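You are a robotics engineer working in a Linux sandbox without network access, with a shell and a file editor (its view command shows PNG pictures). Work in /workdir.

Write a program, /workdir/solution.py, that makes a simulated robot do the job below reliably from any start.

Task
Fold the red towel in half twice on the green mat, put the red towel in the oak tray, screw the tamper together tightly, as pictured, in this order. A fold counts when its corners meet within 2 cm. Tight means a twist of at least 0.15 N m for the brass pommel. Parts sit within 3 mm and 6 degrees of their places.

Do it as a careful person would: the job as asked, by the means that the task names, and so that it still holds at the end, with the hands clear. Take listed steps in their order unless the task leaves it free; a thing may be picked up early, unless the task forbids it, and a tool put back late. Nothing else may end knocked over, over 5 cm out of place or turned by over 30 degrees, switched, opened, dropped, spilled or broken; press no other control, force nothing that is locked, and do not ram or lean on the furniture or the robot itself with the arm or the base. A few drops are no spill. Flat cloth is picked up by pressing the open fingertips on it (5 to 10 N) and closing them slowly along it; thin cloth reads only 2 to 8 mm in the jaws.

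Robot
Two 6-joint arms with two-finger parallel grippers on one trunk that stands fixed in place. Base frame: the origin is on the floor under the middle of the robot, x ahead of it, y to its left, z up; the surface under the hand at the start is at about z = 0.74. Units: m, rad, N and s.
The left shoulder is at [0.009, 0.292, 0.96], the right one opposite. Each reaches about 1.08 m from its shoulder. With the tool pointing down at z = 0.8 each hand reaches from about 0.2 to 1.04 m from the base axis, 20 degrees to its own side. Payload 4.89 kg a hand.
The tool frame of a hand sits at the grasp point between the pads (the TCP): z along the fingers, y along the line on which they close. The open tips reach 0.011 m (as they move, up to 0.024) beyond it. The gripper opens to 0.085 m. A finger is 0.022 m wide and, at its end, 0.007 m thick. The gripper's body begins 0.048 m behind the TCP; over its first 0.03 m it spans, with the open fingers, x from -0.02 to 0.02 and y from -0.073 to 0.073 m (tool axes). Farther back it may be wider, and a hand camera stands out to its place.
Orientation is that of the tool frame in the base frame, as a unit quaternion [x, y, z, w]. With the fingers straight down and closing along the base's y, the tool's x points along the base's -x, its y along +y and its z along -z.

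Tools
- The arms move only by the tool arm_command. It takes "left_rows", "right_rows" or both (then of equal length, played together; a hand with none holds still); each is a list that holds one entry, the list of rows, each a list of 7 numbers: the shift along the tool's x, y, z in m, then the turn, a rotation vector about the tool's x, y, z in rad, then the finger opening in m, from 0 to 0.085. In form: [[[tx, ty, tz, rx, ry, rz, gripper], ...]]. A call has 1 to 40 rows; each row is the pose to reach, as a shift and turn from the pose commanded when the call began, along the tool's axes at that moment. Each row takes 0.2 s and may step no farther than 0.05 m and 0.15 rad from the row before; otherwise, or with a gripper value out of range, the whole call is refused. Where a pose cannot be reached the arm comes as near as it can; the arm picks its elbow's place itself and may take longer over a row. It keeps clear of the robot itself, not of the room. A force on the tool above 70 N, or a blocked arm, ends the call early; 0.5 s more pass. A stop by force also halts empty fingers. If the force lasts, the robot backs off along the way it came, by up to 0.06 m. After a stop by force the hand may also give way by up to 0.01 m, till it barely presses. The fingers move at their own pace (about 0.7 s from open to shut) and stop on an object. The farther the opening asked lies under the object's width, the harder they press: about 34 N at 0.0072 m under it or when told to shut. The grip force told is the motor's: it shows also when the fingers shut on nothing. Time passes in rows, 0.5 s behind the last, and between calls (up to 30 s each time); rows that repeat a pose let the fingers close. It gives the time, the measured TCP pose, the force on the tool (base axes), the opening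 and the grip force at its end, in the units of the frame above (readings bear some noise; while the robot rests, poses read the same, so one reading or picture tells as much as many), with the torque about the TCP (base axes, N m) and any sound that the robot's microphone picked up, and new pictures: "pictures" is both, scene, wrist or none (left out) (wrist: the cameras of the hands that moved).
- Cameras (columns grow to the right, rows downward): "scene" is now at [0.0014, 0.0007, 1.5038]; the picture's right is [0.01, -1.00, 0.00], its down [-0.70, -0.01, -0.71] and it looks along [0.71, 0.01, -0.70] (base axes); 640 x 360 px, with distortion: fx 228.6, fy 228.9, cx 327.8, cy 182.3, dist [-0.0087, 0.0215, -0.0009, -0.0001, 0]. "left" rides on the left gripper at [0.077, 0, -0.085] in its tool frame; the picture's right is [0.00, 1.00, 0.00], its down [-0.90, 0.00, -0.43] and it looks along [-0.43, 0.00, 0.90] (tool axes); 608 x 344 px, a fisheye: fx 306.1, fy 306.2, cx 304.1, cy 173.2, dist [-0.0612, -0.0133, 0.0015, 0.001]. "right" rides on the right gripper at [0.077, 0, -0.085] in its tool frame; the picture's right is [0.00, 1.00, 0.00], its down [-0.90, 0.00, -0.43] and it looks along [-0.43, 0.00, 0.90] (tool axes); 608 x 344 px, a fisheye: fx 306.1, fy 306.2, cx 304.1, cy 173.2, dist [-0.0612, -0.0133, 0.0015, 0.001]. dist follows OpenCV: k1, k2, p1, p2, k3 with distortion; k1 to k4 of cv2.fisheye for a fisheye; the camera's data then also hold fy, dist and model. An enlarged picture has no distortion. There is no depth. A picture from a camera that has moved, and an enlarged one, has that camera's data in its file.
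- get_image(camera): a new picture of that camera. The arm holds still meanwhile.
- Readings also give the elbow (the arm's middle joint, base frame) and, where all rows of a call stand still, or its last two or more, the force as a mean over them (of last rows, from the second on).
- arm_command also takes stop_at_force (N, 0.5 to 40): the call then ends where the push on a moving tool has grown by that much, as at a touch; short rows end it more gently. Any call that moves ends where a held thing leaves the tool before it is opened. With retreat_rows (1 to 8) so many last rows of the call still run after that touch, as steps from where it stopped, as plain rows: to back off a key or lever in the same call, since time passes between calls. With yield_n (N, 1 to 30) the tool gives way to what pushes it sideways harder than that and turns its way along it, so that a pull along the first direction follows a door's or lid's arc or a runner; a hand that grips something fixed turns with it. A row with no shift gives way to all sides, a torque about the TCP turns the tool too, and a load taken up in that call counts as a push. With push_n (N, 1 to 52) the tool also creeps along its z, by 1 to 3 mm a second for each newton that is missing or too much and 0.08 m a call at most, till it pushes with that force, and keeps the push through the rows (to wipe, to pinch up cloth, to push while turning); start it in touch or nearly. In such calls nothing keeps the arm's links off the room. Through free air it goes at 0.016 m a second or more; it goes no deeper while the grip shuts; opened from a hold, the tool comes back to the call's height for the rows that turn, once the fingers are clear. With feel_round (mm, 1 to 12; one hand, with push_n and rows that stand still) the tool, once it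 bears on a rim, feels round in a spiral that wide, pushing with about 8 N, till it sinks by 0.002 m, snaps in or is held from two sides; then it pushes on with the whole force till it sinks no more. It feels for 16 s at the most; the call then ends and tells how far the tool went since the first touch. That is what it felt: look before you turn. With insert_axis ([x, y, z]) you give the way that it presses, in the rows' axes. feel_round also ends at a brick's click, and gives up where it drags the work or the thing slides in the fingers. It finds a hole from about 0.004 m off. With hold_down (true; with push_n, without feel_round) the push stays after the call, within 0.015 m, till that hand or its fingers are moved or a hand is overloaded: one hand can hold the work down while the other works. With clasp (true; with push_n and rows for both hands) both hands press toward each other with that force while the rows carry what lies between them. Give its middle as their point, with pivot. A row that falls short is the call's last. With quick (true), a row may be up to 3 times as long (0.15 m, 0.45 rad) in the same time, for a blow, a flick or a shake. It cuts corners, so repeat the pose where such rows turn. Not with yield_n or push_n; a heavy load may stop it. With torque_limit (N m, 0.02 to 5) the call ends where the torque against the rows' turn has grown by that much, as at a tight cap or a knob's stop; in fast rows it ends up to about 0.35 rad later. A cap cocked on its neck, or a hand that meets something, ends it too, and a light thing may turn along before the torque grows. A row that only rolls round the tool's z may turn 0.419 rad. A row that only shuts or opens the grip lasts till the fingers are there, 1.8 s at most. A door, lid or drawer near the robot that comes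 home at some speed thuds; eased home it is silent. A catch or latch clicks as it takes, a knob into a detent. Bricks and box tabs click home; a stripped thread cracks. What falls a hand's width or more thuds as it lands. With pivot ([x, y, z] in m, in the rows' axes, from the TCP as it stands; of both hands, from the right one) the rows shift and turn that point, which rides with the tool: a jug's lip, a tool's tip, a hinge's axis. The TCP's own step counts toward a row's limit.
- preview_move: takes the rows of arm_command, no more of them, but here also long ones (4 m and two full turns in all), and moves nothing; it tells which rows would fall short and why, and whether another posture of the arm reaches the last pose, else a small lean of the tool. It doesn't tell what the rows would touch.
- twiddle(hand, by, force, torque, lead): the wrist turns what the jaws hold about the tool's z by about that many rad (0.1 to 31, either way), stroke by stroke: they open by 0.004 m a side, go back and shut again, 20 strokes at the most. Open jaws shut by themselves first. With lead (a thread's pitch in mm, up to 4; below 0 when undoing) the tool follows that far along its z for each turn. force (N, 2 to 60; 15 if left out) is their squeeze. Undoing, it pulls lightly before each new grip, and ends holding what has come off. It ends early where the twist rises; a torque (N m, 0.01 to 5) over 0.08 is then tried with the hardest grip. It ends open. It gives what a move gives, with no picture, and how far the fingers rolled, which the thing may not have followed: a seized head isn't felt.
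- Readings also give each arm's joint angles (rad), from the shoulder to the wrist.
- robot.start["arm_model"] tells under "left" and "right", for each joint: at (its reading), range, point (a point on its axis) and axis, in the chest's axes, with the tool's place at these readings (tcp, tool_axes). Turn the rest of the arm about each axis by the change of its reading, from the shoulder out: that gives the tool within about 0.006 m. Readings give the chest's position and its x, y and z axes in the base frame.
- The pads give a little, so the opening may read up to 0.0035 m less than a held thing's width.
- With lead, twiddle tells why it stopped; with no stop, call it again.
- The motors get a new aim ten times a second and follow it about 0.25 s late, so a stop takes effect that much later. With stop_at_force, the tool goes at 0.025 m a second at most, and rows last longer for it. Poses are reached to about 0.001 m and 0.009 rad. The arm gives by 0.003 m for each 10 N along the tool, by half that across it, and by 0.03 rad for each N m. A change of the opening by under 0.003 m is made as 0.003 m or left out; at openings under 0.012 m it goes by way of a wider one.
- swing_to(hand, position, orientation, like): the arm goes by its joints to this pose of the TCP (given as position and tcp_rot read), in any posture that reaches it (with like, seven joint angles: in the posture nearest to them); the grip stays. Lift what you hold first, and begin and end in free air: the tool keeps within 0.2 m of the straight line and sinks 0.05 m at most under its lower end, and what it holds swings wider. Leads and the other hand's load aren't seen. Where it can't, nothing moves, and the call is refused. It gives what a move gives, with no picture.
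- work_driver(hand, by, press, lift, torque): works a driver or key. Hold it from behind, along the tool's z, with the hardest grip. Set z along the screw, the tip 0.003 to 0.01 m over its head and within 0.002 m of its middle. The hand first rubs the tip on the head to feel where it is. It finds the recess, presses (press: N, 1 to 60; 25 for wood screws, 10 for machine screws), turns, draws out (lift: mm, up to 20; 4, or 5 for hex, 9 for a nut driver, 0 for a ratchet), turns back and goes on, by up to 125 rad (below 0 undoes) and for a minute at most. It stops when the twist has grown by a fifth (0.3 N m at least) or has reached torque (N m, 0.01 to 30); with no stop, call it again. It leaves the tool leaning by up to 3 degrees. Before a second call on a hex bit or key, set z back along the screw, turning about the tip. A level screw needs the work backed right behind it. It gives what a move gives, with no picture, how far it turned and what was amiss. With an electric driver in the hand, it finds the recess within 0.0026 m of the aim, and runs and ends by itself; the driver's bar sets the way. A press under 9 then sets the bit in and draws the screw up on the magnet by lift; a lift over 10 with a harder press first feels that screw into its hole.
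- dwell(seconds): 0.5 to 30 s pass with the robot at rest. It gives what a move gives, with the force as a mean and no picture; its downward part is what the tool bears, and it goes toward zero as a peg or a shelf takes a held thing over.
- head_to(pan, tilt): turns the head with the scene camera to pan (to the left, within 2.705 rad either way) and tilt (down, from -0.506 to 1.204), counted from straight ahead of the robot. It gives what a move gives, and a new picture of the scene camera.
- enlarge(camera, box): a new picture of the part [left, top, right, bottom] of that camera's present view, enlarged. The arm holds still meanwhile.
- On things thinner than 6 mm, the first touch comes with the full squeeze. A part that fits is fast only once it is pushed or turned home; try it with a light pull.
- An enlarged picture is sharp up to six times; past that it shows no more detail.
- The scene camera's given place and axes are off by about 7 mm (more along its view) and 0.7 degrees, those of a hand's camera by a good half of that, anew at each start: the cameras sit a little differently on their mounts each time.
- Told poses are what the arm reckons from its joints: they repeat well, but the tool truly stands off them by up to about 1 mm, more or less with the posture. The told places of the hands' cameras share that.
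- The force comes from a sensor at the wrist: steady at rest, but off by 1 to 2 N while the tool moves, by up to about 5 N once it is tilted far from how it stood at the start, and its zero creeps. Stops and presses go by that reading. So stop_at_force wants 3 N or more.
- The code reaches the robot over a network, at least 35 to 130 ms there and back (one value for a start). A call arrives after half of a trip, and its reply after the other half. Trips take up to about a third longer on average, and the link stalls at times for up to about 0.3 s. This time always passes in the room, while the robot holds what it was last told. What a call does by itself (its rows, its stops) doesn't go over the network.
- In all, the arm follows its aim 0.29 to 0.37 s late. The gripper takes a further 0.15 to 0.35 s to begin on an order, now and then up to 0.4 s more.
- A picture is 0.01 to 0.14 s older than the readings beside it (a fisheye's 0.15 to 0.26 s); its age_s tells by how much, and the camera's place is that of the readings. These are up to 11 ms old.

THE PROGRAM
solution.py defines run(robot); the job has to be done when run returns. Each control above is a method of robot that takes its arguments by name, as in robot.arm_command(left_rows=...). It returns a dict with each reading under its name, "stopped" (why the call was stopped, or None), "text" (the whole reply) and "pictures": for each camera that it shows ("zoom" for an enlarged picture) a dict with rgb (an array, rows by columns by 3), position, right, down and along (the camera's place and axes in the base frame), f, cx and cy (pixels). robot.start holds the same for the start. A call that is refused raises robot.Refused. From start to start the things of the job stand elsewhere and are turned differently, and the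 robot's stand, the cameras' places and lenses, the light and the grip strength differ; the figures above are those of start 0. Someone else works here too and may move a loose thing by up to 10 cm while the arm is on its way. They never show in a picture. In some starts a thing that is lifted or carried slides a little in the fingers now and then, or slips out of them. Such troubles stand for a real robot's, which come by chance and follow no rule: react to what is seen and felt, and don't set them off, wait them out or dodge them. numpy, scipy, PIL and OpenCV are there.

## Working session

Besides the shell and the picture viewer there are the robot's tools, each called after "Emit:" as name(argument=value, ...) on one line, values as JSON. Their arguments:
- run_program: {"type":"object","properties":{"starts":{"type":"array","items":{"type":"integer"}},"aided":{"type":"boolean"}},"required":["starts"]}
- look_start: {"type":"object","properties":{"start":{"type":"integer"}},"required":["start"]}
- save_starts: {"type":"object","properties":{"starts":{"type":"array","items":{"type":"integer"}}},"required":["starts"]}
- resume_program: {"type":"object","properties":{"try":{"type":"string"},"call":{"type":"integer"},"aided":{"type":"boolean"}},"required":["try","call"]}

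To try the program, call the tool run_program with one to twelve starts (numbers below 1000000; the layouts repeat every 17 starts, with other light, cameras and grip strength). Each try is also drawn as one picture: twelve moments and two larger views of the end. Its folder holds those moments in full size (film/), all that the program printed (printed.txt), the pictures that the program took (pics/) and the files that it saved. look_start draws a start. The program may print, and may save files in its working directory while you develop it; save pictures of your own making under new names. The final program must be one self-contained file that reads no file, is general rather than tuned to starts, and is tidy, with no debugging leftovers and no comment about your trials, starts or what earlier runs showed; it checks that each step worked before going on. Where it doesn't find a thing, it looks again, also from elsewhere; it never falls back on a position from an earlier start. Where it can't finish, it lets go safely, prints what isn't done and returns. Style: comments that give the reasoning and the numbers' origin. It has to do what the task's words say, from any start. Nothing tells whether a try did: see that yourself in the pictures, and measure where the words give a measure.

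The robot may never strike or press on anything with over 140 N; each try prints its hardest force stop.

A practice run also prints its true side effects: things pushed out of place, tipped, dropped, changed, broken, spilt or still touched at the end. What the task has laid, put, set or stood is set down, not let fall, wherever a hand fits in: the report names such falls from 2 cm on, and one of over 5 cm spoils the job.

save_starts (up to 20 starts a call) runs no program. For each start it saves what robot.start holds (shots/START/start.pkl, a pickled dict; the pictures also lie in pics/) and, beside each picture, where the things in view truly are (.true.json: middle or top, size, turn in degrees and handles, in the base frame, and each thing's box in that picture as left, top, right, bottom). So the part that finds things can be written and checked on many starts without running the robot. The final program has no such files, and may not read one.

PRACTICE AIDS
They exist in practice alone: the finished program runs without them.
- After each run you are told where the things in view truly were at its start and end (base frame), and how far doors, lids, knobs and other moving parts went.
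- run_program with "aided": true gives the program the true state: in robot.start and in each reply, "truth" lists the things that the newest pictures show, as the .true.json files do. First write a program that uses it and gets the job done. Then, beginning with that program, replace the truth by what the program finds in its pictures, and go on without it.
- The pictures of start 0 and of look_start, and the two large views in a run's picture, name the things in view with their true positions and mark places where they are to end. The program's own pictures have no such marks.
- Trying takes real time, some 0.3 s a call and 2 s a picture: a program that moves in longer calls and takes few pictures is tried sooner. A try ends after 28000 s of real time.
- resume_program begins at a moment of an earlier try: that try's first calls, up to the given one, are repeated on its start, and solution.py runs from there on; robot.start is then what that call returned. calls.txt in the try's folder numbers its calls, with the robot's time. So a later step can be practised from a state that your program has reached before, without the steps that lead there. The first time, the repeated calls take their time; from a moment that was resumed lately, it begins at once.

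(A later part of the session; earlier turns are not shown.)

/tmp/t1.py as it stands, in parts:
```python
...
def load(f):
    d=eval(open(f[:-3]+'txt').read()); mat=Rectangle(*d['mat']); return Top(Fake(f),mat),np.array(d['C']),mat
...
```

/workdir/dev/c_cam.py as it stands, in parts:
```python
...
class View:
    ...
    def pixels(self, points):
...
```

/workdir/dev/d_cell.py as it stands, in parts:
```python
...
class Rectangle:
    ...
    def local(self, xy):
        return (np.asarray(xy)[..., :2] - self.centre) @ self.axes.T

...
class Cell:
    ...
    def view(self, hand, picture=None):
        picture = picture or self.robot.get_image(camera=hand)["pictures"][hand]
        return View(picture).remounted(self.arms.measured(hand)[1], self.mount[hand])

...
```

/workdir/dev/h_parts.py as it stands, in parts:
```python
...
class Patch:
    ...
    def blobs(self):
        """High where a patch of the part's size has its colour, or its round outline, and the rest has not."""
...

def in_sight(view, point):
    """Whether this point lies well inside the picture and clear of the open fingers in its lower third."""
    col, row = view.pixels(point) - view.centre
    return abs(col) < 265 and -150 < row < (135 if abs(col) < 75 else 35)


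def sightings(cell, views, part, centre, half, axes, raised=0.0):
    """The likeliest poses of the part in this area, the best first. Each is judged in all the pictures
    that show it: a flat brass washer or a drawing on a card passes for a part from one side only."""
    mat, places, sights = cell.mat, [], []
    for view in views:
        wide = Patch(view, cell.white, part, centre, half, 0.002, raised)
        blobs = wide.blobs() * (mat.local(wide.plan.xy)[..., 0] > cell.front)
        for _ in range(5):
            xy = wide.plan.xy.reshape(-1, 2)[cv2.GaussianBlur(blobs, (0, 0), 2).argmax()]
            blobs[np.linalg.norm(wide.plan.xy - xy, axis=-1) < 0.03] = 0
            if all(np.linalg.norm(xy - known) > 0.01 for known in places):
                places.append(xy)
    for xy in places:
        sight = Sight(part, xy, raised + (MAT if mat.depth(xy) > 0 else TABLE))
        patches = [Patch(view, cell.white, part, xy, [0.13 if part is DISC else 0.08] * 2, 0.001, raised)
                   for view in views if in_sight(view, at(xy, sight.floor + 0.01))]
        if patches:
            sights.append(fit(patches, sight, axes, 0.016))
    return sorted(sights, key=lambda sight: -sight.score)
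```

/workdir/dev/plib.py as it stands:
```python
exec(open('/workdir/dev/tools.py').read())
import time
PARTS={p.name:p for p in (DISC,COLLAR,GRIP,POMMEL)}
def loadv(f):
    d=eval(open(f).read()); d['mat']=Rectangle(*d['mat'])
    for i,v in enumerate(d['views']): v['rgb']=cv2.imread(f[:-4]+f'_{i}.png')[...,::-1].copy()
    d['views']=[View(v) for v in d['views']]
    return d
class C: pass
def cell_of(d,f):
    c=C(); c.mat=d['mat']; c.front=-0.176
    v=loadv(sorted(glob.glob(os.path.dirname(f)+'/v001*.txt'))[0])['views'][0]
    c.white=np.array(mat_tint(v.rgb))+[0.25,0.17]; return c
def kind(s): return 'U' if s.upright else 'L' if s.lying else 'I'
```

```bash
cd /workdir/dev; python3 - <<'EOF'
s=open('h_parts.py').read()
s=s.replace('''def in_sight(view, point):
    """Whether this point lies well inside the picture and clear of the open fingers in its lower third."""
    col, row = view.pixels(point) - view.centre
    return abs(col) < 265 and -150 < row < (135 if abs(col) < 75 else 35)
''','''def in_sight(view, points):
    """Whether points lie well inside the picture and clear of the open fingers in its lower third."""
    col, row = np.moveaxis(view.pixels(points) - view.centre, -1, 0)
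    return (np.abs(col) < 265) & (-150 < row) & (row < np.where(np.abs(col) < 75, 135, 35))
''')
s=s.replace('''        blobs = wide.blobs() * (mat.local(wide.plan.xy)[..., 0] > cell.front)
        for _ in range(5):
            xy = wide.plan.xy.reshape(-1, 2)[cv2.GaussianBlur(blobs, (0, 0), 2).argmax()]
''','''        blobs = wide.blobs() * (mat.local(wide.plan.xy)[..., 0] > cell.front) * in_sight(view, wide.plan.points)
        for _ in range(6):
            xy = wide.plan.xy.reshape(-1, 2)[blobs.argmax()]
''')
open('h_parts.py','w').write(s)
EOF
python3 ptest3.py | cut -c1-400 | grep -v "^102  U0.9\|^102  U0.59"
```

```text
102 disc U0.65 e1.2/U0.42 | llar U0.90 e1.0/U0.18 | grip U0.89 e1.0/L0.53 | mmel U0.85 e2.9/L0.92
104 disc U0.64 e1.6/U0.47 | llar U0.90 e1.3/U0.17 | grip U0.88 e0.7/L0.52 | mmel U0.85 e2.5/L0.92
106 disc U0.61 e1.8/U0.35 | llar U0.75 e1.0/U0.18 | grip U0.95 e0.4/L0.51 | mmel U0.83 e1.9/L0.90
107 disc U0.59 e2.3/U0.40 | llar U0.88 e2.9/U0.19 | grip U0.80 e2.9/L0.57 | mmel U0.89 e3.7/L0.93
108 disc U0.71 e3.2/U0.45 | llar U0.91 e3.1/U0.18 | grip U0.93 e2.3/L0.48 | mmel U0.83 e3.2/L0.91
109 disc U0.51 e1.9/U0.44 | llar U0.90 e2.9/U0.18 | grip U0.95 e1.7/L0.54 | mmel U0.85 e3.2/L0.94
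111 disc U0.66 e1.7/U0.37 | llar U0.90 e1.9/U0.21 | grip U0.86 e1.9/L0.50 | mmel U0.92 e0.9/L0.92
112 disc U0.53 e1.9/U0.34 | llar U0.84 e1.9/U0.17 | grip U0.87 e1.1/L0.63 | mmel U0.67 e3.3/L0.92
113 disc U0.58 e0.9/U0.35 | llar U0.81 e0.5/U0.18 | grip U0.77 e0.8/L0.53 | mmel U0.80 e0.9/L0.92
114 disc U0.62 e1.9/U0.43 | llar U0.89 e1.5/U0.22 | grip U0.91 e1.7/L0.50 | mmel U0.90 e1.9/L0.91
117 disc U0.51 e0.5/U0.38 | llar U0.86 e0.9/U0.18 | grip   -       /L0.53 | mmel U0.80 e1.7/L0.92
118 disc U0.56 e2.6/U0.35 | llar U0.91 e0.8/U0.18 | grip U0.86 e1.6/L0.56 | mmel U0.84 e0.7/U0.87
37.743613719940186
tamping disc
102  U0.58 e2.2/U0.29 | 102  U0.85 e1.4/U0.08 | 102  U0.84 e1.4/U0.07 | 104  U0.56 e1.0/U0.32 | 106  U0.41 e1.0/U0.23 | 106  U0.76 e1.0/U0.08 | 106  U0.76 e1.0/U0.08 | 107  U0.52 e2.0/U0.25 | 107  U0.83 e2.2/U0.04 | 107  U0.80 e1.0/U0.04 | 108  U0.62 e3.0/U0.17 | 108  U0.85 e2.8/U0.06 | 108  U0.86 e3.6/U0.07 | 109  U0.54 e1.0/U0.17 | 109  U0.80 e1.0/U0.06 | 109  U0.82 e1.4/U0.08 | 111  U0.49 e2.8/
blue collar
walnut grip
102  U0.84 e1.0/L0.41 | 102  U0.92 e2.2/L0.40 | 106  U0.87 e1.4/L0.35 | 106  U0.91 e2.0/L0.20 | 108  U0.83 e2.0/L0.34 | 108  U0.96 e3.2/L0.19 | 111  U0.88 e0.0/L0.57 | 111  U0.90 e1.0/L0.18 | 113  U0.87 e0.0/L0.54 | 113  U0.92 e1.0/L0.35 | 114  U0.89 e0.0/L0.38 | 114  U0.92 e1.0/L0.36 | 117  U0.92 e0.0/L0.21 | 
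brass pommel
```

```bash
cd /workdir; python3 - <<'EOF'
import json,glob,numpy as np
T={}
for f in glob.glob(f'shots/0/**/*.true.json',recursive=True):
    d=json.load(open(f))
    for t in (d if isinstance(d,list) else d.get('things',d)): T[t['name']]=t
for k,t in T.items(): print(k,{a:b for a,b in t.items() if a in('size','centre','foot_top_z')})
EOF
cat dev/g_fold.py; cat dev/exp4.txt
```

```text
red towel {'centre': [0.752, -0.069, 0.759]}
green mat {'size': [0.424, 0.294]}
towel tray {'size': [0.16, 0.216]}
tamping disc {'centre': [0.908, -0.333, 0.777], 'size': [0.049, 0.049, 0.074], 'foot_top_z': [0.74, 0.814]}
blue levelling collar {'centre': [0.813, -0.302, 0.745], 'size': [0.058, 0.055, 0.01], 'foot_top_z': [0.74, 0.75]}
walnut tamper grip {'centre': [0.654, -0.443, 0.758], 'size': [0.034, 0.032, 0.036], 'foot_top_z': [0.74, 0.776]}
brass pommel {'centre': [0.731, -0.312, 0.749], 'size': [0.034, 0.033, 0.018], 'foot_top_z': [0.74, 0.758]}
new seal {'centre': [0.725, -0.453, 0.745], 'size': [0.044, 0.044, 0.01], 'foot_top_z': [0.74, 0.75]}
cracked seal {'centre': [0.81, -0.453, 0.745], 'size': [0.044, 0.044, 0.01], 'foot_top_z': [0.74, 0.75]}
brass crown disc {'centre': [0.705, -0.531, 0.745], 'size': [0.041, 0.039, 0.01], 'foot_top_z': [0.74, 0.75]}
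knurled nut {'centre': [0.705, -0.603, 0.748], 'size': [0.03, 0.029, 0.016], 'foot_top_z': [0.74, 0.756]}
yellow tray {'centre': [0.77, -0.71, 0.751], 'size': [0.095, 0.12, 0.022], 'foot_top_z': [0.74, 0.762]}
oak tray {'centre': [0.775, 0.306, 0.754], 'size': [0.172, 0.228, 0.028], 'foot_top_z': [0.74, 0.768]}


# ---------------------------------------------------------------------------- folding
#
# A pinch from above takes one layer only. So the first fold ends with the two left corners standing
# out over the table's edge, where a hand can take both by their faces for the second fold.

OVERHANG = 0.02    # enough for a bite of 2 cm, too little to hang down
SKEW = 0.18         # the towel lies turned by this much, which keeps the rest of it on the mat
NEAR, FAR = -1, 1


class Sheet:
    """The towel's four-cornered silhouette. Corners are keyed by (NEAR or FAR, hand), and lie where
    straight lines through the outline, 3 to 9 cm from the corner, meet."""

    def __init__(self, top):
        outline = top.outline()
        self.top, self.box, self.corners, self.blunt = top, Rectangle.around(outline), {}, {}
        for key in itertools.product((NEAR, FAR), HANDS):
            signs = np.array([key[0], SIDE[key[1]]])
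            inside, lines = self.box.half - self.box.local(outline) * signs, []
            for axis in (0, 1):
                hem = inside[(np.abs(inside[:, 1 - axis] - 0.06) < 0.03) & (inside[:, axis] < 0.04)]
                lines.append(np.polyfit(hem[:, 1 - axis], hem[:, axis], 1) if len(hem) > 20 else np.zeros(2))
            meet = np.linalg.solve([[1, -lines[0][0]], [-lines[1][0], 1]], [lines[0][1], lines[1][1]])
            self.corners[key] = self.box.point(*((self.box.half - meet) * signs))
            self.blunt[key] = np.linalg.norm(outline - self.corners[key], axis=1).min()
        LOG('  sheet', self.box.half * 2, self.box.yaw, *[x for k in self.corners for x in (self.corners[k], int(self.blunt[k] * 1000))])

    def hems(self, end, hand):
        """From that corner along the short hem and along the long one."""
        return self.box.axes * [[-end], [-SIDE[hand]]]

    def pinches(self, arms, end, depth):
        return [Pinch(arms, h, Tip(self.corners[end, h], unit(self.hems(end, h).sum(0))), SIDE[h] * self.box.axes[1], depth)
                for h in HANDS]

    def insets(self):
        """For each corner of the open towel, how far its hems are from their first stripes: 1 or 8 mm
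        for a long hem, 14 or 23 mm for a short one. A hem's two ends are averaged."""
        usual = np.array([0.004, 0.019])
        seen = {key: usual + wrap(self.top.stripes(xy, self.hems(*key))[1] - usual, PLAID) for key, xy in self.corners.items()}
        return {(end, h): np.clip([np.mean([seen[end, o][0] for o in HANDS]), np.mean([seen[o, h][1] for o in (NEAR, FAR)])],
                                  usual - 0.005, usual + 0.005) for end, h in seen}


def on_lower_tip(point, rot, gap):
    """The pose that puts the tip of the lower finger, on its inner face, at this point."""
    return point - rot.apply([0, -np.sign(rot.apply([0, 1, 0])[2]) * gap / 2, finger_reach(gap)]), rot, gap


def pitched(yaw, pitch, roll):
    """Fingers pointing toward `yaw` and `pitch` below level. At a roll of +-90 degrees they are one above
    the other, with the camera to their right or left."""
    return Rot.from_rotvec(yaw * UP) * Rot.from_rotvec([0, pitch - np.pi / 2, 0]) * down(roll)


def flattest(arms, poses):
    """The least pitch at which the wrists can take these poses."""
    for pitch in np.arange(0.45, 1.0, 0.05):
        if all(arms.model[h].reaches(*pose[:2]) for both in poses(pitch) for h, pose in both.items()):
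            break
    return pitch


def slide(cell, moves):
    """Presses shut fingertips on the cloth and draws its uppermost layer along: {hand: (spot, shift)}."""
    arms = cell.arms

    def hands(k, height):
        """The cloth stays behind the fingertip by 3 mm and a tenth of the way."""
        return {h: tip_pose(arms, h, at(spot + k * (1.1 * shift + min(0.003, np.linalg.norm(shift)) * unit(shift)), MAT + height),
                            cell.mat.yaw - SIDE[h] * np.pi / 2, 0) for h, (spot, shift) in moves.items()}

    arms.arrive(hands(0, 0.05))
    arms.follow(hands(0, 0.005), settle=1)
    paths = arms.paths([hands(1, 0.005)], 0.008)
    arms.play({h: [hands(0, 0.005)[h]] * 4 + path + path[-1:] for h, path in paths.items()}, push_n=5)
    TW(arms, 'slid')
    arms.follow({h: (arms.pos[h] + 0.05 * UP, None, None) for h in moves})


def spot_inside(cell, corner, hems, shift):
    """A place to press on near this corner that stays on the table while it is shifted."""
    spot = corner + np.array([0.04, 0.033]) @ hems
    return spot + hems[0] * max(0, cell.front + 0.012 - cell.mat.local([spot, spot + 1.1 * shift])[:, 0].min())


def smooth_corners(cell, sheet):
    """A corner that has been pinched stays curled, which would spoil the fold by up to 2 cm."""
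    curled = [[p for p in sheet.pinches(cell.arms, end, 0.04) if sheet.blunt[end, p.hand] > 0.002 or end == FAR] for end in (NEAR, FAR)]
    for pinches in filter(None, curled):
        iron(cell.arms, pinches)
    return Sheet(look_down(cell, -0.07)) if any(curled) else sheet


def fold_lengthwise(cell, sheet):
    """Lifts the towel by the middles of its short hems, so that its halves hang together, and lays them
    on the mat. Then draws them over the table's edge until the hems just stand out over it."""
    arms, mat, axes = cell.arms, cell.mat, sheet.box.axes
    ridges = [Ridge(arms, h, Tip((sheet.corners[NEAR, h] + sheet.corners[FAR, h]) / 2 - SIDE[h] * 0.009 * axes[1], axes[0]),
                    SIDE[h] * axes[1], 0.04) for h in HANDS]
    if not (arms.arrive({p.hand: p.pose(0.06) for p in ridges}) and catch(arms, ridges)):
        raise Mishap("the towel's hems were not caught")
    half = span(arms) / 2
    carry(arms, {h: (arms.pos[h] + 0.06 * UP, None, None) for h in HANDS}, abreast(cell, -0.11, half, 0.15), step=0.03)
    arms.follow(abreast(cell, -0.11, half + 0.008, 0.15), step=0.004, stop_at_force=3)
    half, end = span(arms) / 2 - 0.001, cell.front - OVERHANG + 0.105
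    TW(arms, 'taut')
    carry(arms, *[abreast(cell, along, half, height) for along, height in ((-0.1, 0.1), (-0.03, 0.035), (0.0, 0.008))], step=0.025, settle=3)
    TW(arms, 'on mat')
    carry(arms, *[abreast(cell, along, half, height) for along, height in (
        (-0.04, 0.09), (-0.11, 0.14), (cell.front - 0.035, 0.14), (cell.front - 0.035, 0.07), (cell.front + 0.02, 0.045),
        (end - 0.025, 0.02), (end, 0.008))], step=0.025, settle=1)
    TW(arms, 'laid')
    let_go(arms, HANDS)


def clamp(cell, across):
    """The left hand takes the overhanging hems by their faces: the lower finger goes in beneath them,
    rises along the table's edge to scoop up what droops, and the upper one shuts down on it."""
    arms, mat = cell.arms, cell.mat

    def hand(back, height, pitch, gap):
        return {"left": on_lower_tip(at(mat.point(cell.front - 0.006 - back, across), MAT + height), pitched(mat.yaw, pitch, -np.pi / 2), gap)}

    low = flattest(arms, lambda pitch: [hand(0.05, -0.035, pitch, 0.07), hand(0, 0, pitch, 0)])
    arms.arrive(hand(0.06, 0.05, low + 0.2, 0.07))
    arms.follow(hand(0.055, -0.035, low, 0.07), hand(0, -0.035, low, 0.07), hand(0, -0.004, low, 0.07), step=0.025)
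    arms.follow(hand(0, 0, low, 0), step=0.009, settle=2)
    TW(arms, 'clamped')
    if not holds(arms, "left", 0.0019):     # two layers read 2.4 mm
        raise Mishap("the two hems were not both caught")


def fold_across(cell, strip):
    """Lifts the strip by the middles of its crease and of its hems, and lays it down toward the left."""
    arms, mat, axes = cell.arms, cell.mat, strip.box.axes
    middle = {end: (strip.corners[end, "left"] + strip.corners[end, "right"]) / 2 for end in (NEAR, FAR)}
    # The fold forms round the left side of the clamp's lower finger: half of 22 mm and of its thickness off.
    clamp(cell, mat.local(middle[NEAR])[1] - 0.015)
    ridge = Ridge(arms, "right", Tip(middle[FAR] - 0.009 * axes[0], axes[1]), axes[0], 0.04)
    LOG('  ridge', ridge.yaw, ridge.nod)
    if not (arms.arrive({"right": ridge.pose(0.06)}) and catch(arms, [ridge])):
        raise Mishap("the crease was not caught")
    start, rots = {h: fingertips(arms, h) for h in HANDS}, dict(arms.rot)
    centre = mat.local(start["right"])

    def hands(along, across, height, gap=0, apart=0.0):
        """The crease's end goes to this place; the hands keep their turns and their distance."""
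        shift = mat.point(along, across) - start["right"][:2]
        spot = {h: at(start[h][:2] + shift - SIDE[h] * apart * axes[0], MAT + height) for h in HANDS}
        return {"left": on_lower_tip(spot["left"] + 0.006 * UP, rots["left"], gap),
                "right": (spot["right"] - rots["right"].apply([0, 0, TIP]), rots["right"], gap)}

    path = [hands(centre[0] + 0.01, centre[1], 0.1), hands(-0.02, centre[1] - 0.03, 0.19), hands(-0.01, -0.11, 0.2)]
    LOG('  free', arms.free(*path))
    carry(arms, *path, step=0.025, settle=2)
    TW(arms, 'hanging')
    carry(arms, hands(-0.01, -0.07, 0.145), hands(-0.01, 0.01, 0.07), hands(-0.01, 0.08, 0.025), hands(-0.01, 0.115, 0.01), step=0.02, settle=1)
    TW(arms, 'fold2')
    arms.follow(hands(-0.01, 0.115, 0.01, 0.025), step=0.012, settle=2)
    TW(arms, 'open')
    arms.follow({"left": hands(-0.01, 0.115, 0.012, 0.025, 0.035)["left"], "right": hands(-0.01, 0.115, 0.06, 0.025)["right"]},
                hands(-0.01, 0.115, 0.1, 0.025, 0.035), step=0.015)
    TW(arms, 'free')


def carry_to_tray(cell, packet, tray):
    """Takes the folded towel by its last crease and lays it in the tray, hems first at the far end."""
    arms, axes = cell.arms, packet.box.axes
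    middle = (packet.corners[NEAR, "left"] + packet.corners[FAR, "left"]) / 2
    crease = Pinch(arms, "left", Tip(middle, -axes[1]), -axes[0], 0.036)
    if not (arms.arrive({"left": crease.pose(0.06)}) and catch(arms, [crease])):
        raise Mishap("the folded towel was not caught")

    def hand(along, height, pitch, gap=0):
        return {"left": on_lower_tip(at(tray.point(along, 0), TABLE + 0.006 + height), pitched(tray.yaw, pitch, np.pi / 2), gap)}

    start = fingertips(arms, "left")
    carry(arms, *[{"left": tip_pose(arms, "left", start + at(-back * axes[1], rise), crease.yaw)} for back, rise in ((0.02, 0.07), (0.09, 0.15), (0.1, 0.21))],
          hand(0.07, 0.21, 1.45), step=0.025, settle=2)
    TW(arms, 'over tray')
    carry(arms, hand(0.07, 0.15, 1.45), hand(0.03, 0.1, 1.3), hand(-0.03, 0.045, 1.0), hand(-0.06, 0.018, 0.85), step=0.02, settle=1)
    TW(arms, 'in tray')
    arms.follow(hand(-0.06, 0.018, 0.85, 0.035), step=0.012, settle=2)
    TW(arms, 'open')
    arms.follow(hand(-0.09, 0.045, 0.85, 0.035), hand(-0.11, 0.12, 1.1, 0.035), step=0.015)
    TW(arms, 'free')
def run(robot):
    cell=resumed(robot,R7_3); arms=cell.arms
    sheet=Sheet(look_down(cell,-0.08))
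    fold_lengthwise(cell,sheet)
    strip=Sheet(look_down(cell,-0.1))
    zoom(cell,at(strip.box.centre,MAT),'z')
    fold_across(cell,strip)
    packet=Sheet(look_down(cell,-0.1))
    zoom(cell,at(packet.box.centre,MAT),'z')
    tray=Rectangle([0.723,0.239],[0.108,0.08],np.radians(-1))
    carry_to_tray(cell,packet,tray)
    arms.go('left',*arms.pose('left',at(tray.centre-[0.03,0],MAT+0.25),0,0.085),settle=2); TW(arms,'end')
    SAVE('z',cell.view('left').rgb)
    zoom(cell,at(tray.centre,MAT),'z')
```

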